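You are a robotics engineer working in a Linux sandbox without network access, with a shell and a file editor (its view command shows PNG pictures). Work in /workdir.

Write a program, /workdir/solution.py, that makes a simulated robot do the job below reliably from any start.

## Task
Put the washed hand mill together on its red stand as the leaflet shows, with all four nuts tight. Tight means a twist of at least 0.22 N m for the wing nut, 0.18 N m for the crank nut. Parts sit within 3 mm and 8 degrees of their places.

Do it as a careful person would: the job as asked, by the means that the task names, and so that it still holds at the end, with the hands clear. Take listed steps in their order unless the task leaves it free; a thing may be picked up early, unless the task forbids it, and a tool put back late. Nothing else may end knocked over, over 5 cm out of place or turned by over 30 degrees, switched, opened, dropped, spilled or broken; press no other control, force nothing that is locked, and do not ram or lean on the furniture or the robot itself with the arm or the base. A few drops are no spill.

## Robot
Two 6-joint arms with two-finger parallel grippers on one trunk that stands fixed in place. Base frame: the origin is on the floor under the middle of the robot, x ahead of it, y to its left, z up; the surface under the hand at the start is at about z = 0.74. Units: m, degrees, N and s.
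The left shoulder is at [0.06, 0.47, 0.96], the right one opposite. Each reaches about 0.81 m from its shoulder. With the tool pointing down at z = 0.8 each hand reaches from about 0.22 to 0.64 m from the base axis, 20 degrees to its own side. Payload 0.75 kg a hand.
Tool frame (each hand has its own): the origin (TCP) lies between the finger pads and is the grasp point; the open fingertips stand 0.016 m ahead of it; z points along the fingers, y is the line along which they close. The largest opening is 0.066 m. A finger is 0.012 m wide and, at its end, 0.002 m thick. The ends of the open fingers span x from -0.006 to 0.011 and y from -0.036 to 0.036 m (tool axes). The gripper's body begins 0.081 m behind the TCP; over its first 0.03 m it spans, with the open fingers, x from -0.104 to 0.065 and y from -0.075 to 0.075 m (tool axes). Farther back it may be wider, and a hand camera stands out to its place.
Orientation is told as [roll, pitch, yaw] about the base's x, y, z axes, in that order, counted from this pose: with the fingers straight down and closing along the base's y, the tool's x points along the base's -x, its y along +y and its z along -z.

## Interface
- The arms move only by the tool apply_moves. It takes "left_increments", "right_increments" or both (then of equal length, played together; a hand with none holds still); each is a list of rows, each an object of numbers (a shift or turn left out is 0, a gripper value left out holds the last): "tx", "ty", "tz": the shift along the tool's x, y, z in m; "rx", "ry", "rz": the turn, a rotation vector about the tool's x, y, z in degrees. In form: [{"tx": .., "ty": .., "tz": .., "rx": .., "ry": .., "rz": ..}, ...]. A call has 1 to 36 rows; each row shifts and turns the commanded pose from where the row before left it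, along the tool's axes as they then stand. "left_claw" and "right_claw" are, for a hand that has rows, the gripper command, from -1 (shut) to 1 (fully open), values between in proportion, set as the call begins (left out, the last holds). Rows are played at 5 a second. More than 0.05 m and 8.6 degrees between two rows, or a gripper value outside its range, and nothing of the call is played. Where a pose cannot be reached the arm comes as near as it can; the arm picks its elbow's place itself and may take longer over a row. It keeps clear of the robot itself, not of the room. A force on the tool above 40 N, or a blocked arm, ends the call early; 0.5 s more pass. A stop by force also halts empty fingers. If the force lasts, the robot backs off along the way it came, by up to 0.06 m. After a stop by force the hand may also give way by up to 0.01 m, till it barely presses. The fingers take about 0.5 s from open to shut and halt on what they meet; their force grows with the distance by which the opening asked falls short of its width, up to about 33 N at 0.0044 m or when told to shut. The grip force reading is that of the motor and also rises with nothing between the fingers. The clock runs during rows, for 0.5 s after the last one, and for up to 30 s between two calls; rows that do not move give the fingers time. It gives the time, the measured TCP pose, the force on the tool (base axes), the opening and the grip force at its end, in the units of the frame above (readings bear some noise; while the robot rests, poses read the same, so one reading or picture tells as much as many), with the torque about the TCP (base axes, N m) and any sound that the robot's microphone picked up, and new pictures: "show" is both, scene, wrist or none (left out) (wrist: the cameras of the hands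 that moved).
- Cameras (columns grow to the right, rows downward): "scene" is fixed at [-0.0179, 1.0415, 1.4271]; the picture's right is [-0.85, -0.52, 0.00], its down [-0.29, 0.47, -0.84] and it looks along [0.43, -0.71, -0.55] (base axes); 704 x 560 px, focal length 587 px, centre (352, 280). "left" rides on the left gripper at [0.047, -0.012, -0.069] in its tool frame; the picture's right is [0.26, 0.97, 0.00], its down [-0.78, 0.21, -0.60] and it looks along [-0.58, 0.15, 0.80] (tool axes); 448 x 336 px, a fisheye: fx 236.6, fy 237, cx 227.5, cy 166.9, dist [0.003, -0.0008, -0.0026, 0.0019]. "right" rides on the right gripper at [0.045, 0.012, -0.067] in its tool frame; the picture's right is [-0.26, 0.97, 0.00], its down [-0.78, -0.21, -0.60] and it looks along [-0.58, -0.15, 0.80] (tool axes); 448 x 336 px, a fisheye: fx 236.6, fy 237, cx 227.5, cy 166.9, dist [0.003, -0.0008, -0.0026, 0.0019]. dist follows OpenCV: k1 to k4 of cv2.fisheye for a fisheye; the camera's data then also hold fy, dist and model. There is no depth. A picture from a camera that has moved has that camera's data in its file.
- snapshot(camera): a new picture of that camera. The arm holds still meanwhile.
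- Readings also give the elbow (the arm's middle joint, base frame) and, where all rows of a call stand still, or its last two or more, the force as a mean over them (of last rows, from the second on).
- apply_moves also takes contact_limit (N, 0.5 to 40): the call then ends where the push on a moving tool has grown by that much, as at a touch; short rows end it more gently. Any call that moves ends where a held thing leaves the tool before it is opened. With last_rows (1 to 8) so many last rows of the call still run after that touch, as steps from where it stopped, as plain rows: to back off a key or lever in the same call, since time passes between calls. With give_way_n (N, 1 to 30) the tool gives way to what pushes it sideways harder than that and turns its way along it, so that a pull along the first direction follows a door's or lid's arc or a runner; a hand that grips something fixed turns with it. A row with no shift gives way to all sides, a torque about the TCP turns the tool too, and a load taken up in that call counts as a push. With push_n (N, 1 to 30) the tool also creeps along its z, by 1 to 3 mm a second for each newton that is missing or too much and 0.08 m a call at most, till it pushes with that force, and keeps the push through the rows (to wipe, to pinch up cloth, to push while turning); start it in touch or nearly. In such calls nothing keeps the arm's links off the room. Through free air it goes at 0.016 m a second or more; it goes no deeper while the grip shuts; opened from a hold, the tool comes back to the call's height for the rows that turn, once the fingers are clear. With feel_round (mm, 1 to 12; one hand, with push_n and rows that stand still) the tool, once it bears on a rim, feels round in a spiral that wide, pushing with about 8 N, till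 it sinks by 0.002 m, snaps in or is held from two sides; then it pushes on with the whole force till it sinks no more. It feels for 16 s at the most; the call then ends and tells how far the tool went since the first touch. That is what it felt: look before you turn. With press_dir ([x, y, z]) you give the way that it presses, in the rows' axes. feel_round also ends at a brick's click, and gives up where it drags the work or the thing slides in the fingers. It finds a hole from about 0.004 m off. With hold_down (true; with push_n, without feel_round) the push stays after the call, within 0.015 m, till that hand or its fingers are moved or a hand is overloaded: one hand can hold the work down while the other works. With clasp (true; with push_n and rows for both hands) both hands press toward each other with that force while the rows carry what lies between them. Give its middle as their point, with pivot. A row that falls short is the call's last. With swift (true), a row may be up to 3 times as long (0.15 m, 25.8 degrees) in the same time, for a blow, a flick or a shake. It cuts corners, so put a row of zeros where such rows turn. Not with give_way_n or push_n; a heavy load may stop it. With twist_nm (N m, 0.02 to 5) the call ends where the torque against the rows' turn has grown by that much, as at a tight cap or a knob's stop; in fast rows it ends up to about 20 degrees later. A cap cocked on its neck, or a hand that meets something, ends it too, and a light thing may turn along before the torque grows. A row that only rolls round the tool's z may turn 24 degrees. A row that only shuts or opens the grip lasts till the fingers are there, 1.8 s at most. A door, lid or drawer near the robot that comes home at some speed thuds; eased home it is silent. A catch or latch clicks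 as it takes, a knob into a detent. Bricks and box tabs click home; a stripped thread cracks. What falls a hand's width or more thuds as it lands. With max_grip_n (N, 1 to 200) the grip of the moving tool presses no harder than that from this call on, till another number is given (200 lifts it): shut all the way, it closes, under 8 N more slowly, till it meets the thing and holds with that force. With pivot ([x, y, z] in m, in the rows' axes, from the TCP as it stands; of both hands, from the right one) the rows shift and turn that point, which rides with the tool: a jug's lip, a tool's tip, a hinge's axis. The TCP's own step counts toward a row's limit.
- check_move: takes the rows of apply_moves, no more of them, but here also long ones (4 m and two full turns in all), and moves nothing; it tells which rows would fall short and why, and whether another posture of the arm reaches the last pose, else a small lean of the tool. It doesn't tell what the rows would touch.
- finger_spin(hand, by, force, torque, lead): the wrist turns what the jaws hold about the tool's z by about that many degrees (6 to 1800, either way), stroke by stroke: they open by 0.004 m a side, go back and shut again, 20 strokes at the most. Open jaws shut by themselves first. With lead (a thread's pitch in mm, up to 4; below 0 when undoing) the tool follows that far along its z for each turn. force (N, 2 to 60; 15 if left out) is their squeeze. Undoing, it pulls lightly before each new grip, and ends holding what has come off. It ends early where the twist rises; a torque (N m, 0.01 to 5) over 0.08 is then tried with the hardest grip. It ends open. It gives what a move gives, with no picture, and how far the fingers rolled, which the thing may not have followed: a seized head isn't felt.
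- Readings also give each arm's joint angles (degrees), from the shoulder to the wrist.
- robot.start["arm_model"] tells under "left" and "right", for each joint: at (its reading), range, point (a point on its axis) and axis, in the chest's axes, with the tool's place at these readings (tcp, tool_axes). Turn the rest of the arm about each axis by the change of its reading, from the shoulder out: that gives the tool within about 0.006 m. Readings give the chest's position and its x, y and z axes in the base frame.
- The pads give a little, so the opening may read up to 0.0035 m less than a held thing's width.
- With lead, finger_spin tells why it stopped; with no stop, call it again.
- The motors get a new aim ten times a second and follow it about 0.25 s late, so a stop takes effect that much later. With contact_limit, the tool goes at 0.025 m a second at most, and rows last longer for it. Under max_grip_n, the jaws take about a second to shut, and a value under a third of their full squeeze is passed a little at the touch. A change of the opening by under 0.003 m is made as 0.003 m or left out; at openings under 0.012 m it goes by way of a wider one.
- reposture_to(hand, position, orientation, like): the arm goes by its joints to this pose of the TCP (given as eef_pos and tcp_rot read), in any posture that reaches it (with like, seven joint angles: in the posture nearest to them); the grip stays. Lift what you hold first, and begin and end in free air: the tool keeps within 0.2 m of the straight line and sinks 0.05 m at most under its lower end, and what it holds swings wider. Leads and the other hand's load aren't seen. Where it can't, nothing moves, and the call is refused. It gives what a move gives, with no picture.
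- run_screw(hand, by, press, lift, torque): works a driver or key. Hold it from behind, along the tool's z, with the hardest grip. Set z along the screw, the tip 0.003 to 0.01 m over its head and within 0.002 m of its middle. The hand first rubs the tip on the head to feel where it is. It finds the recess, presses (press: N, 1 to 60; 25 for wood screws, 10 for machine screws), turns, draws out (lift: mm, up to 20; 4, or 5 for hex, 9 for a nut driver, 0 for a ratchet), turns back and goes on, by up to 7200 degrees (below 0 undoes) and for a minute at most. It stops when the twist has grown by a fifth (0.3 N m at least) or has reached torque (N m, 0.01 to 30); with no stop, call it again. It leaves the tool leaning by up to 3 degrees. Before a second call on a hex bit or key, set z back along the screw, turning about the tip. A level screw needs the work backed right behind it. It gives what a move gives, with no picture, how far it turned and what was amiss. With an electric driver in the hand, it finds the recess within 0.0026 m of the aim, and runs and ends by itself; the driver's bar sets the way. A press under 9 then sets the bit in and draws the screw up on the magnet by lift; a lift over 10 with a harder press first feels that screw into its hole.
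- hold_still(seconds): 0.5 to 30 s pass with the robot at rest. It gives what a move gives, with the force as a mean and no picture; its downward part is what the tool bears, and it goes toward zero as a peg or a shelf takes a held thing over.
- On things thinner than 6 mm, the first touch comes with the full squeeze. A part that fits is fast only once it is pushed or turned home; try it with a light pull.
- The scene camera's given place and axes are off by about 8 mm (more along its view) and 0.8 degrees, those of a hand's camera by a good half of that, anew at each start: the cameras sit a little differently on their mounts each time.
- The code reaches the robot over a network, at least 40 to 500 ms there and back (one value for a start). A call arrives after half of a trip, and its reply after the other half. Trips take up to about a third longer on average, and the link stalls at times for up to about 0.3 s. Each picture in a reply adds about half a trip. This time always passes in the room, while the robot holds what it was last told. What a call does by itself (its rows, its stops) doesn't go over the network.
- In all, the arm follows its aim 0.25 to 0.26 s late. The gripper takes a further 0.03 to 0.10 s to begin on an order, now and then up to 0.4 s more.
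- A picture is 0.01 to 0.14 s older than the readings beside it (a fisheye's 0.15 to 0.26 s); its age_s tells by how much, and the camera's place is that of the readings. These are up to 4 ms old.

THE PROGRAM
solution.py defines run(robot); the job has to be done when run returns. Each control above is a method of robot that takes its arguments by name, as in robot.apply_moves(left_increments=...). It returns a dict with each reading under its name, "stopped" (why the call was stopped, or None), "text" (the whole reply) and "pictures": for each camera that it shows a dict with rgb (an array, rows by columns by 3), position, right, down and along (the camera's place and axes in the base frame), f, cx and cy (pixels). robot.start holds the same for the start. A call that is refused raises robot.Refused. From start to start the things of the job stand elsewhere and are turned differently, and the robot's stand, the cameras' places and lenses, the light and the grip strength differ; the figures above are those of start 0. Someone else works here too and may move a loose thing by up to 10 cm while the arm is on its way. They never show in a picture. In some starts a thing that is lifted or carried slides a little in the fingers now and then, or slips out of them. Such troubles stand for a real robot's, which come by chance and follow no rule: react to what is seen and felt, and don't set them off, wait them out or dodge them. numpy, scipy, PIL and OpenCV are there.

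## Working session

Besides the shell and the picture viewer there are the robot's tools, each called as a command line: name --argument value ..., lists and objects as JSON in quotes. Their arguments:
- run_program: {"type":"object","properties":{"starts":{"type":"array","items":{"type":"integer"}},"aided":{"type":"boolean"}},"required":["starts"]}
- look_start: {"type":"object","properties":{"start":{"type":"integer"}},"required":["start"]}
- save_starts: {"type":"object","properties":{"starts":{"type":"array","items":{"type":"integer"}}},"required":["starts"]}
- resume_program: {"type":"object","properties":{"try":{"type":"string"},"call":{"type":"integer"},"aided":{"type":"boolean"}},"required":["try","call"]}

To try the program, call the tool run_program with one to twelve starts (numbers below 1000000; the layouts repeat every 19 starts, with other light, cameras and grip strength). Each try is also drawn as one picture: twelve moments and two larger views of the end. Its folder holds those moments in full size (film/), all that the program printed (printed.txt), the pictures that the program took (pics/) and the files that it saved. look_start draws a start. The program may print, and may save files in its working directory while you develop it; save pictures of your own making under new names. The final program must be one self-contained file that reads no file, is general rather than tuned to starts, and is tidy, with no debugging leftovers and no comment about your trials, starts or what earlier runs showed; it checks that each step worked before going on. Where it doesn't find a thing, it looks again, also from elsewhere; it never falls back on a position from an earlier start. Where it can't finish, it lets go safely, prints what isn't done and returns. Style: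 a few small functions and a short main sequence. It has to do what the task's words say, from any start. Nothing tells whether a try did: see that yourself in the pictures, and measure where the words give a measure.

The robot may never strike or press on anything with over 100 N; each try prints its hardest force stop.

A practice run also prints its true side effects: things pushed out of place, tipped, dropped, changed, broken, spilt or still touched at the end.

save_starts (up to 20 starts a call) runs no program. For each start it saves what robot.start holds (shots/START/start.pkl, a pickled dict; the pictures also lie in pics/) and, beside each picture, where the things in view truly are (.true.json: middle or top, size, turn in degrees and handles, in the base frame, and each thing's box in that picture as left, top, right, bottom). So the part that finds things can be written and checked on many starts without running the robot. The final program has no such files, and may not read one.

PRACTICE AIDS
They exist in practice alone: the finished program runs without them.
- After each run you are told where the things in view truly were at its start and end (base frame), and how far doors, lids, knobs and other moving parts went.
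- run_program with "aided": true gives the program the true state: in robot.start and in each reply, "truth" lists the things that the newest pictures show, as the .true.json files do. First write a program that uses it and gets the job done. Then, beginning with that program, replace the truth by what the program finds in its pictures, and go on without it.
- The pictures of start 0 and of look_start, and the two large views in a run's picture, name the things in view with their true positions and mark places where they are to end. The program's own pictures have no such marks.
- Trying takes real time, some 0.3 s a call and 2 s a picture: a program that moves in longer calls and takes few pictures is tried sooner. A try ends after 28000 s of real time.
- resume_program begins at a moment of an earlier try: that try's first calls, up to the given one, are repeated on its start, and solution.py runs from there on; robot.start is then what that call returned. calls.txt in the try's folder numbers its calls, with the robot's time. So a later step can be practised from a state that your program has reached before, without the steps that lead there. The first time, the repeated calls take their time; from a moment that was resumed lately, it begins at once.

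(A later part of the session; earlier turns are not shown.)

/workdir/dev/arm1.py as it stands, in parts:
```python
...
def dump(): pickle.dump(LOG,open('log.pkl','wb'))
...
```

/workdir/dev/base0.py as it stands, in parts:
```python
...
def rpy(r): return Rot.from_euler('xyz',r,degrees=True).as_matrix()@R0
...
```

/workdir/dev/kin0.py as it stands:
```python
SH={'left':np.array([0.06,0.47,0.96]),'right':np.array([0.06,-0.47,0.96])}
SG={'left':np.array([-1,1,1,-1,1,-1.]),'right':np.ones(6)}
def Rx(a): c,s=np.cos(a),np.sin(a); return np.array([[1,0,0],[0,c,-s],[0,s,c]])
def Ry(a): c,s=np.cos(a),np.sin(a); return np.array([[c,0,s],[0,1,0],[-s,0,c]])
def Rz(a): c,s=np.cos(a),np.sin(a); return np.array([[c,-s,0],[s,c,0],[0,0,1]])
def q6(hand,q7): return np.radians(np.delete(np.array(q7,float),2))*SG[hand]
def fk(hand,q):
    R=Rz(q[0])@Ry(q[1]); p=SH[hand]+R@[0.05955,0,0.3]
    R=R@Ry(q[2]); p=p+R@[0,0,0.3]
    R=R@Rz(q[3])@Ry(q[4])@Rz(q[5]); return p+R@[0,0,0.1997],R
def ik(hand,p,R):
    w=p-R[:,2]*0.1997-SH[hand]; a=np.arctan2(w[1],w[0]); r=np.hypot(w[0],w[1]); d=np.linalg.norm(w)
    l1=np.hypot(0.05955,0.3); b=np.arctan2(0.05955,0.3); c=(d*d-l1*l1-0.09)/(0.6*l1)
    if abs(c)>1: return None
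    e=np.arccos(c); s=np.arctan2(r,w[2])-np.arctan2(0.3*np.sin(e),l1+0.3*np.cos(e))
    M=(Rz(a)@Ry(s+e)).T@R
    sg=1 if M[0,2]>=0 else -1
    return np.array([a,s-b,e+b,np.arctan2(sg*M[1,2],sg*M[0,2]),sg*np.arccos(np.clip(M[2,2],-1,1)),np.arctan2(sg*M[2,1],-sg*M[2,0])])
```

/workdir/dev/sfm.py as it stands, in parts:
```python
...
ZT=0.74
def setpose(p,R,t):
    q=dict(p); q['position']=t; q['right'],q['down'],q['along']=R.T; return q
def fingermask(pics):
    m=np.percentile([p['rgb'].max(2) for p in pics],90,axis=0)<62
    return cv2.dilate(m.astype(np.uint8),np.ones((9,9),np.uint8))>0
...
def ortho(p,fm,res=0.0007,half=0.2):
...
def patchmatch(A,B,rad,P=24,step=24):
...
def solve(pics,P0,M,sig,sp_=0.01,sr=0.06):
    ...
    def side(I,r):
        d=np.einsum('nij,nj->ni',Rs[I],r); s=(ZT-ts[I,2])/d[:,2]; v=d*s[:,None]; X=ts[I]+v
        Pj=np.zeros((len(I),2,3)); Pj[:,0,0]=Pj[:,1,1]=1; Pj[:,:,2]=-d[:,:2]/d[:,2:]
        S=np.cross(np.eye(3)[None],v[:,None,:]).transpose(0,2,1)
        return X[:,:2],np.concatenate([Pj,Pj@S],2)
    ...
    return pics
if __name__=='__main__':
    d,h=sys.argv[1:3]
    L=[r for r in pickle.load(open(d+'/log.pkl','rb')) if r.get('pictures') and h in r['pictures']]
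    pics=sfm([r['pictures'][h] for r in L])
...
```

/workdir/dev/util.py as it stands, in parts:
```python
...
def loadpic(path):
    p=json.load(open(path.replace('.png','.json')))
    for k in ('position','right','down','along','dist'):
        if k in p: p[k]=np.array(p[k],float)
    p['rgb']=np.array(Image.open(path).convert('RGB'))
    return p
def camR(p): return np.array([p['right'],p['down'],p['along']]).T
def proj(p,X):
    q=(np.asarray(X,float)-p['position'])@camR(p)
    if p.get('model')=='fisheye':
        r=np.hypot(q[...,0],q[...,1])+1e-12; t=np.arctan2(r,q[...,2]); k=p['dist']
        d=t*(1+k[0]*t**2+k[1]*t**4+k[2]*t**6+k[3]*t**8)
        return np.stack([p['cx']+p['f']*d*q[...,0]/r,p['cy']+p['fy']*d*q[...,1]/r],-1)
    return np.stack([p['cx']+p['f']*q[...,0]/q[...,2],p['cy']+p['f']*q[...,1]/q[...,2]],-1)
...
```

View /workdir/tmp/a.png

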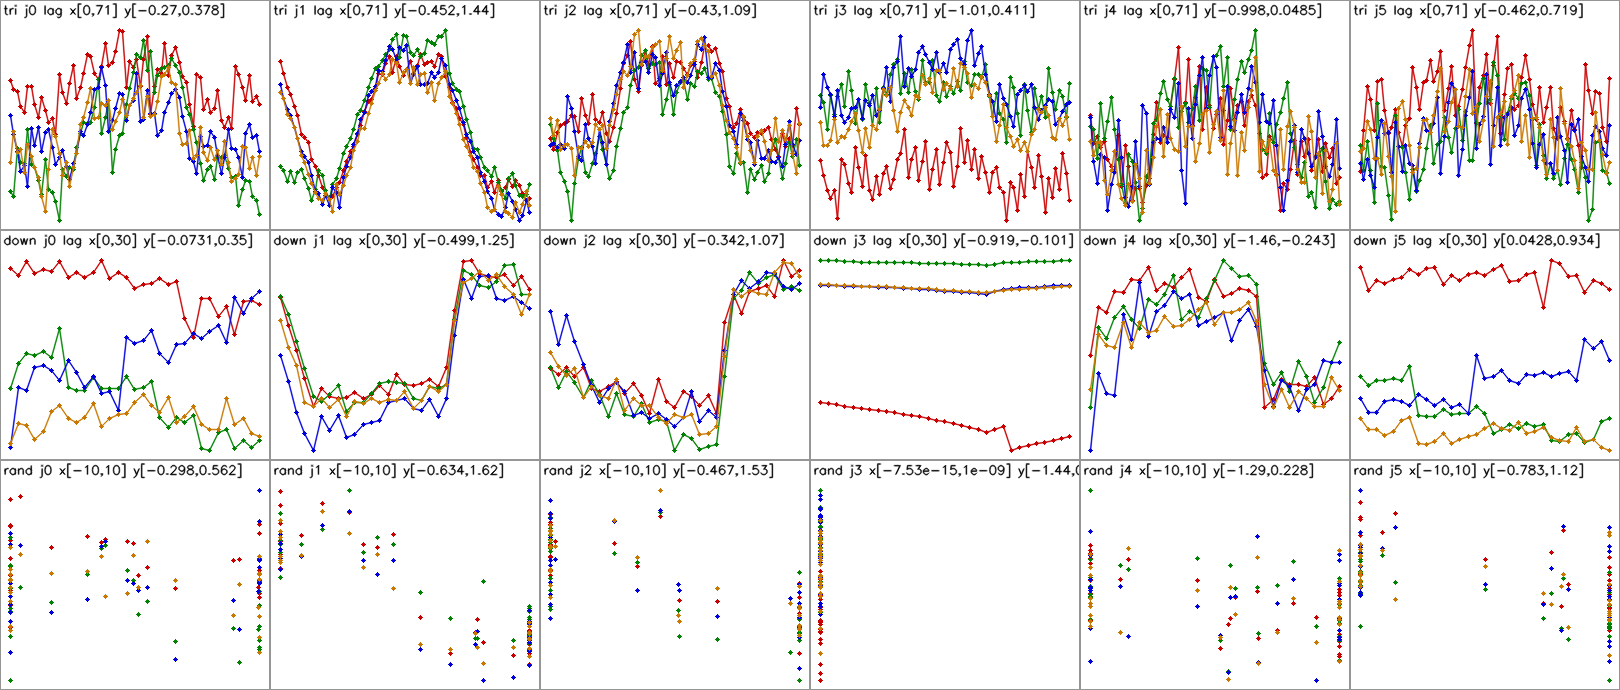

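```bash
cd /workdir; python3 - <<'E'
import sys; sys.path.insert(0,'dev')
exec(open('/workdir/dev/base0.py').read()); exec(open('/workdir/dev/kin0.py').read())
np.set_printoptions(precision=2,suppress=True,linewidth=200)
L=[r for r in pickle.load(open(f'runs/007_start2/log.pkl','rb')) if r['hand']=='left']
for r in [r for r in L if r.get('tag')=='down'][8:26]:
    print(r['time'],(np.array(r['left_eef_pos'])-r['cp'])*1e3,np.degrees(Rot.from_matrix(rpy(r['left_tcp_rot'])@r['cR'].T).as_rotvec()),r['left_joint angles'],np.degrees(ik('left',r['cp'],r['cR'])),r['left_force'])
for r in [r for r in L if r.get('tag')=='tri'][4:30]:
    print(r['time'],np.degrees(q6('left',r['left_joint angles'])),np.degrees(ik('left',np.array(r['left_eef_pos']),rpy(r['left_tcp_rot']))),np.degrees(ik('left',r['cp'],r['cR'])))
E
```

```text
78.8 [ 1.1 -0.4  1.2] [-0.34 -0.75 -0.1 ] [9.7, -9.0, 0.0, 119.5, 0.2, 68.8, -0.5] [ -9.78  -8.68 119.34  -0.    69.34   0.22] [0.0, -0.9, 0.7]
79.6 [ 1.3 -0.6  1.4] [-0.34 -0.75 -0.1 ] [9.7, -8.7, 0.0, 120.0, 0.2, 67.9, -0.5] [ -9.78  -8.33 119.99  -0.    68.33   0.22] [0.2, 0.1, 1.0]
80.5 [ 2.  -0.6  1.8] [-0.34 -0.75 -0.1 ] [9.7, -8.2, 0.0, 120.5, 0.2, 67.0, -0.5] [ -9.78  -7.95 120.63  -0.    67.32   0.22] [0.0, 0.1, 1.0]
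81.3 [ 2.  -0.8  1.6] [-0.34 -0.75 -0.1 ] [9.7, -7.8, 0.0, 121.1, 0.2, 66.0, -0.5] [ -9.78  -7.56 121.25  -0.    66.31   0.22] [1.5, -0.2, 2.1]
82.1 [ 2.2 -0.8  1.7] [-0.34 -0.75 -0.1 ] [9.7, -7.4, 0.0, 121.8, 0.2, 64.9, -0.5] [ -9.78  -7.15 121.86  -0.    65.3    0.22] [0.8, 0.1, 1.5]
82.9 [ 2.6 -1.1  0.7] [-0.34 -0.75 -0.1 ] [9.7, -6.8, 0.0, 122.3, 0.2, 63.7, -0.5] [ -9.78  -6.72 122.45  -0.    64.28   0.22] [0.7, -0.3, 1.1]
83.7 [ 2.9 -0.3  0.8] [-0.34 -0.75 -0.2 ] [9.6, -6.3, 0.0, 122.9, 0.2, 62.7, -0.7] [ -9.78  -6.28 123.03  -0.    63.25   0.22] [0.2, -0.3, 1.1]
84.5 [ 3.1 -0.4  0.9] [-0.34 -0.75 -0.1 ] [9.6, -5.8, 0.0, 123.4, 0.2, 61.7, -0.7] [ -9.78  -5.82 123.59  -0.    62.23   0.22] [0.8, -0.7, 1.1]
85.3 [ 2.7 -0.3  1.1] [-0.34 -0.75 -0.1 ] [9.6, -5.4, 0.0, 124.0, 0.2, 60.7, -0.7] [ -9.78  -5.34 124.14  -0.    61.2    0.22] [-0.2, 1.0, 1.0]
86.1 [ 2.2 -0.1  0.3] [-0.34 -0.75 -0.1 ] [9.6, -5.0, 0.0, 124.7, 0.2, 59.5, -0.7] [ -9.78  -4.84 124.67  -0.    60.16   0.22] [-0.1, -0.1, 0.9]
87.0 [ 3.  -0.5  0.8] [-0.34 -0.75 -0.1 ] [9.6, -4.3, 0.0, 125.0, 0.2, 58.6, -0.7] [ -9.78  -4.32 125.19  -0.    59.13   0.22] [-0.1, 0.0, 1.0]
87.8 [ 2.4 -0.5  1.2] [-0.34 -0.75 -0.1 ] [9.6, -4.0, 0.0, 125.6, 0.2, 57.5, -0.7] [ -9.78  -3.79 125.7   -0.    58.09   0.22] [0.2, 0.5, 0.9]
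88.6 [ 3.  -0.4  0.6] [-0.34 -0.75 -0.1 ] [9.6, -3.2, 0.0, 126.1, 0.2, 56.4, -0.7] [ -9.78  -3.23 126.18  -0.    57.05   0.22] [-0.7, 1.1, 1.6]
89.4 [ 0.3  0.1 -4.6] [-0.2   0.03 -0.1 ] [9.6, -3.2, 0.0, 126.1, 0.2, 57.2, -0.7] [ -9.78  -3.79 125.7   -0.    58.09   0.22] [-0.9, -0.2, -1.0]
90.2 [-1.9  0.6 -9.1] [-0.07  0.72 -0.1 ] [9.6, -3.2, 0.0, 125.9, 0.2, 58.1, -0.7] [ -9.78  -4.32 125.19  -0.    59.13   0.22] [0.4, 0.0, -0.7]
91.0 [-2.8  0.7 -8.7] [-0.06  0.82 -0.1 ] [9.6, -3.9, 0.0, 125.6, 0.2, 59.2, -0.7] [ -9.78  -4.84 124.67  -0.    60.16   0.22] [-0.8, -0.5, -1.0]
91.8 [-2.3  0.7 -9.5] [-0.04  0.92 -0.1 ] [9.6, -4.2, 0.0, 125.0, 0.2, 60.2, -0.7] [ -9.78  -5.34 124.14  -0.    61.2    0.22] [0.7, -0.9, -2.0]
92.6 [-1.9  0.7 -9.8] [-0.06  0.82 -0.1 ] [9.6, -4.7, 0.0, 124.5, 0.2, 61.1, -0.7] [ -9.78  -5.82 123.59  -0.    62.23   0.22] [1.0, 0.3, -2.3]
9.0 [-22.4  11.4  89.4   0.7  71.   -0.1] [-22.4   11.41  89.41   0.62  70.98  -0.1 ] [-22.31  10.95  89.27   0.85  71.63   0.16]
9.8 [-22.4  11.4  89.9   1.   70.9   0.4] [-22.42  11.41  89.95   0.96  70.84   0.36] [-22.26  11.05  89.39   1.    71.78   0.31]
10.8 [-22.2  11.4  89.9   1.   71.2   0.7] [-22.17  11.38  89.98   0.93  71.13   0.62] [-22.21  11.15  89.51   1.15  71.93   0.46]
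11.6 [-22.2  11.4  89.9   1.1  71.4   0.7] [-22.18  11.43  89.91   1.02  71.34   0.68] [-22.16  11.25  89.63   1.3   72.08   0.61]
12.4 [-22.1  11.4  89.9   1.2  71.8   0.8] [-22.07  11.47  89.83   1.21  71.78   0.84] [-22.11  11.35  89.75   1.45  72.23   0.76]
13.2 [-22.1  11.4  89.9   1.4  71.8   0.8] [-22.1   11.44  89.92   1.43  71.72   0.74] [-22.06  11.45  89.87   1.6   72.38   0.91]
14.1 [-22.   11.4  90.2   1.6  71.8   1.3] [-21.99  11.38  90.33   1.58  71.65   1.2 ] [-22.01  11.55  89.99   1.75  72.53   1.06]
14.9 [-22.   11.4  90.3   1.8  71.8   1.2] [-21.93  11.46  90.33   1.79  71.76   1.2 ] [-21.96  11.65  90.11   1.9   72.68   1.21]
15.7 [-22.   11.5  90.3   1.8  72.1   1.2] [-21.94  11.45  90.39   1.8   72.01   1.2 ] [-21.91  11.75  90.23   2.05  72.83   1.36]
16.5 [-21.9  11.7  90.3   2.1  72.5   1.6] [-21.95  11.64  90.38   2.09  72.41   1.51] [-21.86  11.85  90.35   2.2   72.98   1.51]
17.3 [-21.9  11.7  90.7   2.2  72.4   1.7] [-21.87  11.64  90.77   2.2   72.31   1.55] [-21.81  11.95  90.47   2.35  73.13   1.66]
18.1 [-21.8  11.9  90.8   2.4  73.    1.8] [-21.8   11.92  90.78   2.42  72.91   1.69] [-21.76  12.05  90.59   2.5   73.28   1.81]
18.9 [-21.8  11.9  90.8   2.4  73.    1.8] [-21.8   11.97  90.72   2.43  73.02   1.68] [-21.71  12.15  90.71   2.65  73.43   1.96]
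19.8 [-21.8  11.9  91.2   2.6  72.8   2.2] [-21.8   11.92  91.19   2.61  72.78   2.13] [-21.66  12.25  90.83   2.8   73.58   2.11]
20.6 [-21.8  12.2  91.2   2.6  72.9   2.2] [-21.79  12.11  91.21   2.63  72.86   2.13] [-21.71  12.15  90.71   2.65  73.43   1.96]
21.4 [-21.8  12.2  91.2   2.6  72.8   2. ] [-21.81  12.13  91.24   2.64  72.73   1.91] [-21.76  12.05  90.59   2.5   73.28   1.81]
22.4 [-21.8  12.2  91.2   2.3  72.6   1.8] [-21.78  12.12  91.22   2.23  72.57   1.74] [-21.81  11.95  90.47   2.35  73.13   1.66]
23.2 [-21.8  12.2  91.2   2.3  72.5   1.7] [-21.85  12.14  91.18   2.34  72.49   1.64] [-21.86  11.85  90.35   2.2   72.98   1.51]
24.0 [-21.8  12.2  91.2   2.2  72.3   1.7] [-21.86  12.16  91.2    2.23  72.26   1.66] [-21.91  11.75  90.23   2.05  72.83   1.36]
24.9 [-21.8  12.2  90.9   2.2  72.3   1.2] [-21.87  12.19  90.86   2.27  72.29   1.04] [-21.96  11.65  90.11   1.9   72.68   1.21]
25.7 [-21.9  12.2  90.9   1.8  72.1   1.2] [-21.84  12.17  90.9    1.74  72.09   1.12] [-22.01  11.55  89.99   1.75  72.53   1.06]
26.5 [-21.9  12.2  90.6   1.7  72.1   1.2] [-21.88  12.23  90.49   1.73  72.13   1.18] [-22.06  11.45  89.87   1.6   72.38   0.91]
27.4 [-21.9  12.2  90.5   1.6  71.6   1.1] [-21.86  12.18  90.58   1.52  71.5    1.15] [-22.11  11.35  89.75   1.45  72.23   0.76]
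28.3 [-22.   12.2  90.4   1.4  71.3   1. ] [-21.98  12.13  90.47   1.42  71.17   0.96] [-22.16  11.25  89.63   1.3   72.08   0.61]
29.1 [-22.2  12.2  90.3   1.4  71.5   0.4] [-22.18  12.18  90.26   1.4   71.55   0.27] [-22.21  11.15  89.51   1.15  71.93   0.46]
29.9 [-22.2  12.1  90.2   1.3  71.3   0.3] [-22.2   12.07  90.29   1.29  71.23   0.28] [-22.26  11.05  89.39   1.    71.78   0.31]
```

```bash
cd /workdir
cat > dev/kba.py <<'E'
import sys,pickle; sys.path.insert(0,'/workdir/dev')
from util import *
from sfm import *
exec(open('/workdir/dev/base0.py').read()); exec(open('/workdir/dev/kin0.py').read())
def rv(v): return Rot.from_rotvec(v).as_matrix()
def RV(ax,a): return Rot.from_rotvec(np.outer(a,np.eye(3)[ax])).as_matrix()
SZ=dict(off=6,cam=6,c=10,len=4,bz=1,bt=2,gain=6,mis=6,s1=6,c1=6,lag=6,f=3,sg=6)
PR=dict(off=0.03,cam=np.array([.005]*3+[.01]*3),c=0.03,len=0.003,bz=0.005,bt=0.01,gain=0.02,mis=0.01,s1=0.02,c1=0.02,lag=0.3,f=0.01,sg=0.01)
class K:
    def __init__(s,d,h,sel=None):
        s.h=h; s.L=[r for r in pickle.load(open(d+'/log.pkl','rb')) if r.get('pictures') and h in r['pictures'] and (sel is None or sel(r))]
        s.P0=[r['pictures'][h] for r in s.L]; CM=[]
        for r,p0 in zip(s.L,s.P0):
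            R=rpy(r[h+'_tcp_rot']); CM.append((R.T@camR(p0),R.T@(p0['position']-r[h+'_eef_pos'])))
        s.Rc=Rot.from_matrix([c[0] for c in CM]).mean().as_matrix(); s.tc=np.mean([c[1] for c in CM],0); Q=[]
        for r,p0 in zip(s.L,s.P0):
            R=Rot.from_matrix(camR(p0)).as_matrix()@s.Rc.T; Q.append(ik(h,(p0['position']-R@s.tc+r[h+'_eef_pos'])/2,R))
        s.Q=np.array(Q); s.LAG=s.Q-[ik(h,r['cp'],r['cR']) for r in s.L]; s.x={}; s.dl=np.zeros((len(Q),6))
    def poses(s,x):
        g=lambda n:x.get(n,np.zeros(SZ[n])); q=s.Q; c=g('c')
        a2=q[:,1]+0.196;a3=q[:,1]+q[:,2]; Rf=RV(1,a3); R4=Rf@RV(2,q[:,3]); R=R4@RV(1,q[:,4])@RV(2,q[:,5]); tz=R[:,:,2]; tx=R[:,:,0]; Y=np.array([[0,1.,0]])
        tq=lambda a,v:(np.cross(v,[0,0,-1])*a).sum(1)
        dq=np.stack([0*a2,c[0]*np.sin(a2)+c[1]*np.sin(a3)+c[2]*tq(Y,tz),c[3]*np.sin(a3)+c[4]*tq(Y,tz),c[5]*tq(Rf[:,:,2],tz)+c[6]*tq(Rf[:,:,2],tx),c[7]*tq(R4[:,:,1],tz)+c[8]*tq(R4[:,:,1],tx),c[9]*tq(tz,tx)],1)
        q=q+dq+g('off')+g('gain')*(q-q.mean(0))+g('s1')*np.sin(q)+g('c1')*np.cos(q)+g('lag')*s.LAG+g('sg')*np.tanh(s.LAG*300)
        l=g('len'); m=g('mis')
        R=rv([*g('bt'),0])@RV(2,q[:,0])@Rx(m[0])@RV(1,q[:,1]); p=SH[s.h]+[0,0,g('bz')[0]]+R@[0.05955,l[3],0.3+l[0]]
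        R=R@Rx(m[1])@Rz(m[2])@RV(1,q[:,2]); p=p+R@[0,0,0.3+l[1]]
        R=R@Rx(m[3])@RV(2,q[:,3])@Rx(m[4])@RV(1,q[:,4])@Rx(m[5])@RV(2,q[:,5]); p=p+R@[0,0,0.1997]
        c=g('cam'); return p+R@(s.tc+c[:3]),R@rv(c[3:])@s.Rc
    def cur(s):
        t,R=s.poses(s.x); return t+s.dl[:,:3],rv(s.dl[:,3:])@R
    def pics(s):
        t,R=s.cur(); return [setpose(p,a,b) for p,a,b in zip(s.P0,R,t)]
    def match(s,rad,res,k=8,far=0.25):
        pics=s.pics(); fm=fingermask(s.P0); rng=np.random.default_rng(0)
        O=[ortho(p,fm,res,0.24) for p in pics]; I=[];J=[];ra=[];rb=[];W=[]
        for i in range(len(pics)):
            d=np.array([np.linalg.norm(O[i][2]-o[2]) for o in O]); d[i]=9
            for j in np.argsort(d+rng.random(len(d))*far)[:k]:
                m=patchmatch(O[i],O[j],rad,P=22,step=26)
                if not m: continue
                for kk,(lst,idx) in enumerate(((ra,i),(rb,j))):
                    X=np.c_[np.array([a[kk] for a in m]),np.full(len(m),ZT)]-pics[idx]['position']; X=X@camR(pics[idx]); lst+=list(X/np.linalg.norm(X,axis=1,keepdims=True))
                I+=[i]*len(m);J+=[j]*len(m);W+=[a[2] for a in m]
        s.M=tuple(map(np.array,(I,J,ra,rb,W)))
    def solve(s,names,sig=1.5,its=8,show=False):
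        n=len(s.Q); I,J,ra,rb,W=s.M; s.x={k:s.x.get(k,np.zeros(SZ[k])).copy() for k in names}
        def side(I,r):
            d=np.einsum('nij,nj->ni',Rs[I],r); v=d*((ZT-ts[I,2])/d[:,2])[:,None]
            Pj=np.zeros((len(I),2,3)); Pj[:,0,0]=Pj[:,1,1]=1; Pj[:,:,2]=-d[:,:2]/d[:,2:]
            return (ts[I]+v)[:,:2],np.concatenate([Pj,Pj@np.cross(np.eye(3)[None],v[:,None,:]).transpose(0,2,1)],2),np.linalg.norm(v,axis=1)
        for it in range(its):
            ts,Rs=s.cur(); t0,R0_=s.poses(s.x); G=[]
            for k in names:
                for j in range(SZ[k]):
                    x={a:b.copy() for a,b in s.x.items()}; x[k][j]+=1e-6; t,R=s.poses(x)
                    G.append(np.c_[t-t0,Rot.from_matrix(R@R0_.transpose(0,2,1)).as_rotvec()].ravel()/1e-6)
            G=np.c_[np.array(G).T,np.eye(6*n)]
            Xa,Ja,_=side(I,ra); Xb,Jb,_=side(J,rb)
            e=np.einsum('nij,nj->ni',W,Xa-Xb)/0.0002; sc=max(sig*0.7**it,1.5); w=1/np.sqrt(1+(e**2).sum(1)/sc**2)/np.sqrt(1+(e**2).sum(1)/(9*sc*sc))
            V=np.concatenate([W@Ja,-W@Jb],2)/0.0002*w[:,None,None]; cols=np.c_[I[:,None]*6+np.arange(6),J[:,None]*6+np.arange(6)]
            A=sp.csr_matrix((V.ravel(),(np.repeat(np.arange(2*len(I)),12),np.repeat(cols,2,0).ravel())),shape=(2*len(I),6*n))
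            pw=1/np.r_[np.concatenate([np.ones(SZ[k])*PR[k] for k in names]),np.tile([1.5e-4]*3+[6e-4]*3,n)]**2
            v=np.r_[np.concatenate([s.x[k] for k in names]),s.dl.ravel()]
            H=G.T@(A.T@A).toarray()@G+np.diag(pw); v=v-np.linalg.solve(H,G.T@(A.T@(e*w[:,None]).ravel())+pw*v); o=0
            for k in names: s.x[k]=v[o:o+SZ[k]]; o+=SZ[k]
            s.dl=v[o:].reshape(-1,6)
        en=np.linalg.norm(e,axis=1); print(names[2:],'n',len(I),'med %.3f inl %.2f'%(np.median(en),(en<3).mean()),'cost %.0f'%((np.log1p(en**2/2.25)*2.25).sum()+(pw*v*v).sum()),'dl',np.round(s.dl[:,:3].std(0)*1e3,2),np.round(np.degrees(s.dl[:,3:].std(0)),3),flush=True)
        if show:
            sd=np.sqrt(np.diag(np.linalg.inv(H))); o=0
            for k in names:
                u=1e3 if k in('cam','len','bz') else 1 if k in('lag',) else 57.3; print('    ',k,np.round(s.x[k]*u,2),'+-',np.round(sd[o:o+SZ[k]]*u,2)); o+=SZ[k]
if __name__=='__main__':
    k=K(*sys.argv[1:3]); B=['off','cam','bz','bt']
    for rad,res in ((40,0.001),(12,0.001),(6,0.0007),(4,0.0006)):
        k.match(rad,res); k.solve(B,rad*2,14)
    k.solve(B,show=1); x0=dict(k.x); d0=k.dl.copy()
    pickle.dump((k.L,k.pics()),open(sys.argv[1]+f'/kba_{sys.argv[2]}.pkl','wb'))
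    for nm in (['off','cam'],['off','cam','c'],B+['c'],B+['len'],B+['gain'],B+['mis'],B+['lag'],B+['sg'],B+['s1','c1']):
        k.x=dict(x0); k.dl=d0.copy(); k.solve(nm,show=nm[-1] in 'c')
E
(timeout 550 python3 dev/kba.py runs/006_start10 left > tmp/o1 2>&1 &) ; timeout 550 python3 dev/kba.py runs/006_start0 right; sleep 15; cat tmp/o1
```

```text
['bz', 'bt'] n 1632 med 1.407 inl 0.74 cost 4406 dl [0.1  0.08 0.1 ] [0.016 0.014 0.021]
['bz', 'bt'] n 2724 med 0.906 inl 0.85 cost 4664 dl [0.09 0.09 0.1 ] [0.014 0.016 0.024]
['bz', 'bt'] n 8855 med 0.573 inl 0.96 cost 6750 dl [0.09 0.1  0.11] [0.02  0.02  0.029]
['bz', 'bt'] n 13228 med 0.488 inl 0.99 cost 6349 dl [0.1  0.11 0.11] [0.022 0.022 0.03 ]
['bz', 'bt'] n 13228 med 0.488 inl 0.99 cost 6349 dl [0.1  0.11 0.11] [0.022 0.022 0.03 ]
     off [ 1.63 -0.08 -0.31  0.96 -0.33  1.11] +- [0.21 0.05 0.03 0.01 0.03 0.54]
     cam [ 10.47   1.35 -14.81 -10.63  -6.11   2.39] +- [0.12 0.52 0.14 0.1  0.11 9.43]
     bz [-0.92] +- [0.25]
     bt [0.07 0.21] +- [0.03 0.03]
[] n 13228 med 0.492 inl 0.99 cost 6614 dl [0.14 0.13 0.25] [0.034 0.026 0.035]
['c'] n 13228 med 0.492 inl 0.99 cost 6537 dl [0.13 0.11 0.23] [0.025 0.025 0.034]
     off [ 1.59  0.26 -0.43  1.15 -0.45  1.02] +- [0.22 0.12 0.08 0.01 0.06 0.54]
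     cam [ 10.47   1.35 -15.1  -10.86  -6.42   2.21] +- [0.13 0.52 0.32 0.1  0.33 9.43]
     c [-0.54  0.38  0.07  0.13 -0.04  0.96 -0.03 -0.14  0.    0.02] +- [0.13 0.2  0.05 0.13 0.12 0.55 0.02 0.08 0.02 0.06]
['bz', 'bt', 'c'] n 13228 med 0.486 inl 0.99 cost 6319 dl [0.1  0.1  0.11] [0.016 0.019 0.029]
     off [ 1.63  0.07 -0.35  0.97 -0.38  1.11] +- [0.21 0.2  0.11 0.01 0.09 0.54]
     cam [ 10.49   1.35 -15.64 -10.61  -6.08   2.38] +- [0.13 0.52 0.35 0.11 0.33 9.43]
     bz [-1.19] +- [0.68]
     bt [0.08 0.2 ] +- [0.03 0.03]
     c [-0.06 -0.04  0.08  0.07 -0.15 -0.15 -0.01 -0.1   0.01 -0.03] +- [0.13 0.22 0.06 0.17 0.12 0.56 0.02 0.08 0.02 0.06]
['bz', 'bt', 'len'] n 13228 med 0.405 inl 0.99 cost 5459 dl [0.08 0.09 0.09] [0.021 0.02  0.029]
['bz', 'bt', 'gain'] n 13228 med 0.488 inl 0.99 cost 6330 dl [0.1  0.11 0.11] [0.018 0.02  0.029]
['bz', 'bt', 'mis'] n 13228 med 0.489 inl 0.99 cost 6343 dl [0.1  0.11 0.11] [0.02  0.022 0.029]
['bz', 'bt', 'lag'] n 13228 med 0.488 inl 0.99 cost 6345 dl [0.1  0.11 0.11] [0.023 0.021 0.03 ]
['bz', 'bt', 'sg'] n 13228 med 0.488 inl 0.99 cost 6345 dl [0.1  0.11 0.11] [0.022 0.021 0.03 ]
['bz', 'bt', 's1', 'c1'] n 13228 med 0.488 inl 0.99 cost 6327 dl [0.1  0.11 0.11] [0.017 0.019 0.029]
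['bz', 'bt'] n 2737 med 1.265 inl 0.81 cost 6291 dl [0.11 0.1  0.13] [0.023 0.019 0.03 ]
['bz', 'bt'] n 3463 med 0.754 inl 0.90 cost 4781 dl [0.12 0.11 0.15] [0.021 0.023 0.031]
['bz', 'bt'] n 10951 med 0.547 inl 0.97 cost 7582 dl [0.15 0.14 0.16] [0.022 0.028 0.032]
['bz', 'bt'] n 16685 med 0.501 inl 0.99 cost 8139 dl [0.15 0.14 0.17] [0.022 0.03  0.033]
['bz', 'bt'] n 16685 med 0.501 inl 0.99 cost 8139 dl [0.15 0.14 0.17] [0.022 0.03  0.033]
     off [-0.45  0.01 -0.27  2.22  0.63 -2.25] +- [0.25 0.02 0.02 0.01 0.02 0.54]
     cam [ 6.49  0.16 -5.05 -2.24  4.67 -4.75] +- [0.13 0.52 0.16 0.1  0.1  9.43]
     bz [-0.52] +- [0.19]
     bt [0.14 0.15] +- [0.01 0.01]
[] n 16685 med 0.508 inl 0.99 cost 8545 dl [0.19 0.18 0.29] [0.049 0.036 0.043]
['c'] n 16685 med 0.508 inl 0.99 cost 8518 dl [0.19 0.17 0.28] [0.049 0.034 0.042]
     off [-0.48  0.25 -0.42  2.29  0.63 -2.3 ] +- [0.25 0.09 0.05 0.01 0.04 0.54]
     cam [ 6.4   0.16 -4.62 -2.3   4.61 -4.83] +- [0.13 0.51 0.23 0.1  0.27 9.43]
     c [-0.05  0.01 -0.06  0.12  0.17  0.38 -0.02 -0.17 -0.02  0.1 ] +- [0.02 0.09 0.04 0.09 0.07 0.35 0.02 0.06 0.02 0.07]
['bz', 'bt', 'c'] n 16685 med 0.501 inl 0.99 cost 8116 dl [0.15 0.14 0.17] [0.021 0.027 0.033]
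     off [-0.44 -0.07 -0.22  2.23  0.66 -2.25] +- [0.25 0.09 0.06 0.01 0.04 0.54]
     cam [ 6.48  0.16 -6.07 -2.2   4.63 -4.74] +- [0.13 0.52 0.49 0.1  0.27 9.43]
     bz [-1.71] +- [0.47]
     bt [0.15 0.17] +- [0.01 0.01]
     c [ 0.03  0.03  0.11 -0.05 -0.22 -0.9  -0.   -0.   -0.01 -0.03] +- [0.02 0.09 0.07 0.09 0.13 0.36 0.02 0.08 0.02 0.07]
['bz', 'bt', 'len'] n 16685 med 0.392 inl 1.00 cost 6666 dl [0.12 0.12 0.13] [0.02  0.027 0.032]
['bz', 'bt', 'gain'] n 16685 med 0.501 inl 0.99 cost 8120 dl [0.15 0.14 0.17] [0.019 0.028 0.033]
['bz', 'bt', 'mis'] n 16685 med 0.500 inl 0.99 cost 8119 dl [0.15 0.14 0.17] [0.018 0.027 0.033]
['bz', 'bt', 'lag'] n 16685 med 0.501 inl 0.99 cost 8132 dl [0.16 0.14 0.17] [0.019 0.029 0.032]
['bz', 'bt', 'sg'] n 16685 med 0.501 inl 0.99 cost 8138 dl [0.15 0.14 0.17] [0.022 0.03  0.032]
['bz', 'bt', 's1', 'c1'] n 16685 med 0.501 inl 0.99 cost 8119 dl [0.15 0.14 0.17] [0.019 0.028 0.033]
```

```bash
cd /workdir; cat > dev/kba2.py <<'E'
import sys; sys.path.insert(0,'/workdir/dev')
from kba import *
SZ.update(f=1,pp=2,k=2,asp=1,zt=1); PR.update(f=0.05,pp=5,k=0.03,asp=0.01,zt=0.01)
def prep(k):
    I,J,ra,rb,W=k.M; p0=dict(k.P0[0],position=np.zeros(3),right=np.eye(3)[0],down=np.eye(3)[1],along=np.eye(3)[2]); k.p0=p0
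    k.ua,k.ub=proj(p0,ra),proj(p0,rb); ts,Rs=k.cur()
    def pl(uv):
        d=np.einsum('nij,nj->ni',Rs[I],ray(p0,uv)); return (ts[I]+d*((ZT-ts[I,2])/d[:,2])[:,None])[:,:2]
    M=np.stack([pl(k.ua+[1,0])-pl(k.ua),pl(k.ua+[0,1])-pl(k.ua)],2); k.Wi=W@M/0.0002
def resid(k,x):
    I,J=k.M[:2]; g=lambda n:x.get(n,np.zeros(SZ[n])); p=dict(k.p0); p['f']=p['f']*(1+g('f')[0]); p['fy']=p['fy']*(1+g('f')[0]+g('asp')[0]); p['cx']+=g('pp')[0]; p['cy']+=g('pp')[1]; p['dist']=p['dist']+[*g('k'),0,0]
    ts,Rs=k.poses(x); ts=ts+k.dl[:,:3]; Rs=rv(k.dl[:,3:])@Rs
    d=np.einsum('nij,nj->ni',Rs[J],ray(p,k.ub)); X=ts[J]+d*((ZT-ts[J,2])/d[:,2])[:,None]
    return np.einsum('nij,nj->ni',k.Wi,proj(p,np.einsum('nji,nj->ni',Rs[I],X-ts[I]))-k.ua)
def solve2(k,names,its=5,show=True):
    x={n:k.x.get(n,np.zeros(SZ[n])).copy() for n in names}; pw=1/np.concatenate([np.ones(SZ[n])*PR[n] for n in names])**2
    for it in range(its):
        e=resid(k,x); w=1/np.sqrt(1+(e**2).sum(1)/2.25); G=[]
        for n in names:
            for j in range(SZ[n]):
                y={a:b.copy() for a,b in x.items()}; y[n][j]+=1e-6; G.append(((resid(k,y)-e)*w[:,None]).ravel()/1e-6)
        G=np.array(G); v=np.concatenate([x[n] for n in names]); H=G@G.T+np.diag(pw); v=v-np.linalg.solve(H,G@(e*w[:,None]).ravel()+pw*v); o=0
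        for n in names: x[n]=v[o:o+SZ[n]]; o+=SZ[n]
    en=np.linalg.norm(resid(k,x),axis=1); print(names,'med %.3f cost %.0f'%(np.median(en),(np.log1p(en**2/2.25)*2.25).sum()))
    if show:
        sd=np.sqrt(np.diag(np.linalg.inv(H))); o=0
        for n in names:
            u=1e3 if n in('cam','len','bz','f','k','asp') else 1 if n in('lag','pp') else 57.3; print('    ',n,np.round(x[n]*u,2),'+-',np.round(sd[o:o+SZ[n]]*u,2)); o+=SZ[n]
    return x
if __name__=='__main__':
    k=K(*sys.argv[1:3]); B=['off','cam','bz','bt']
    for rad,res in ((40,0.001),(12,0.001),(6,0.0007),(4,0.0006)):
        k.match(rad,res); k.solve(B,rad*2,14)
    prep(k); k.dl*=0
    pickle.dump(k.__dict__,open(sys.argv[1]+f'/k_{sys.argv[2]}.pkl','wb'))
    solve2(k,B); solve2(k,B+['len']); solve2(k,B+['f']); solve2(k,B+['f','pp','k','asp'])
E
(timeout 550 python3 dev/kba2.py runs/006_start10 left > tmp/o1 2>&1 &) ; timeout 550 python3 dev/kba2.py runs/006_start0 right | tail -n +5; sleep 15; tail -n +5 tmp/o1
```

```text
['off', 'cam', 'bz', 'bt'] med 0.966 cost 13990
     off [ 0.   -0.02 -0.42  0.94 -0.28  1.09] +- [1.72 0.01 0.01 0.   0.   0.54]
     cam [ 10.54   1.3  -14.47 -10.83  -6.56   2.35] +- [0.12 0.52 0.02 0.04 0.06 9.43]
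     bz [-0.7] +- [0.03]
     bt [0.09 0.21] +- [0.01 0.01]
['off', 'cam', 'bz', 'bt', 'len'] med 0.961 cost 13943
     off [ 0.   -0.01 -0.45  0.94 -0.25  1.08] +- [1.72 0.07 0.07 0.   0.01 0.54]
     cam [ 10.67   1.33 -14.24 -10.84  -6.56   2.33] +- [0.38 0.53 0.78 0.04 0.06 9.43]
     bz [-0.55] +- [1.43]
     bt [0.1  0.21] +- [0.01 0.01]
     len [0.8  0.59 0.   0.35] +- [2.03 1.96 3.   0.05]
['off', 'cam', 'bz', 'bt', 'f'] med 0.964 cost 13922
     off [ 0.   -0.   -0.43  0.94 -0.28  1.09] +- [1.72 0.01 0.01 0.   0.   0.54]
     cam [ 10.65   1.34 -14.62 -10.76  -6.64   2.34] +- [0.12 0.52 0.02 0.04 0.06 9.43]
     bz [-0.69] +- [0.03]
     bt [0.1  0.21] +- [0.01 0.01]
     f [0.92] +- [0.09]
['off', 'cam', 'bz', 'bt', 'f', 'pp', 'k', 'asp'] med 0.944 cost 13675
     off [ 0.   -0.01 -0.43  0.94 -0.27  1.12] +- [1.72 0.01 0.01 0.   0.   0.54]
     cam [ 10.83   1.32 -14.71  -9.56  -7.78   2.41] +- [0.12 0.52 0.03 0.14 0.12 9.43]
     bz [-0.62] +- [0.03]
     bt [0.09 0.22] +- [0.01 0.01]
     f [2.] +- [0.13]
     pp [-0.27  0.21] +- [0.04 0.03]
     k [-0.4  -0.63] +- [0.26 0.23]
     asp [0.39] +- [0.05]
['off', 'cam', 'bz', 'bt'] med 1.063 cost 22909
     off [ 0.    0.05 -0.28  2.19  0.63 -2.22] +- [1.72 0.   0.   0.   0.   0.54]
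     cam [ 6.45  0.1  -4.19 -2.64  4.61 -4.68] +- [0.13 0.51 0.01 0.03 0.02 9.43]
     bz [0.23] +- [0.02]
     bt [0.14 0.12] +- [0. 0.]
['off', 'cam', 'bz', 'bt', 'len'] med 1.051 cost 22494
     off [ 0.    0.07 -0.28  2.2   0.62 -2.18] +- [1.72 0.07 0.07 0.   0.   0.54]
     cam [ 6.46  0.1  -4.25 -2.64  4.6  -4.61] +- [0.38 0.52 0.81 0.03 0.02 9.43]
     bz [0.42] +- [1.44]
     bt [0.13 0.12] +- [0. 0.]
     len [-0.05  0.13  0.   -0.5 ] +- [2.03 1.95 3.   0.02]
['off', 'cam', 'bz', 'bt', 'f'] med 1.040 cost 22614
     off [ 0.    0.05 -0.28  2.19  0.63 -2.22] +- [1.72 0.   0.   0.   0.   0.54]
     cam [ 6.69  0.04 -4.55 -2.62  4.57 -4.69] +- [0.13 0.52 0.02 0.03 0.02 9.43]
     bz [0.23] +- [0.02]
     bt [0.14 0.12] +- [0. 0.]
     f [1.57] +- [0.07]
['off', 'cam', 'bz', 'bt', 'f', 'pp', 'k', 'asp'] med 1.020 cost 21965
     off [ 0.    0.05 -0.28  2.19  0.63 -2.18] +- [1.72 0.   0.   0.   0.   0.54]
     cam [ 6.63 -0.03 -4.45 -1.14  5.72 -4.6 ] +- [0.13 0.52 0.02 0.12 0.09 9.43]
     bz [0.18] +- [0.02]
     bt [0.14 0.12] +- [0. 0.]
     f [2.11] +- [0.08]
     pp [-0.35 -0.37] +- [0.04 0.02]
     k [-1.05 -0.13] +- [0.21 0.18]
     asp [-0.77] +- [0.03]
```

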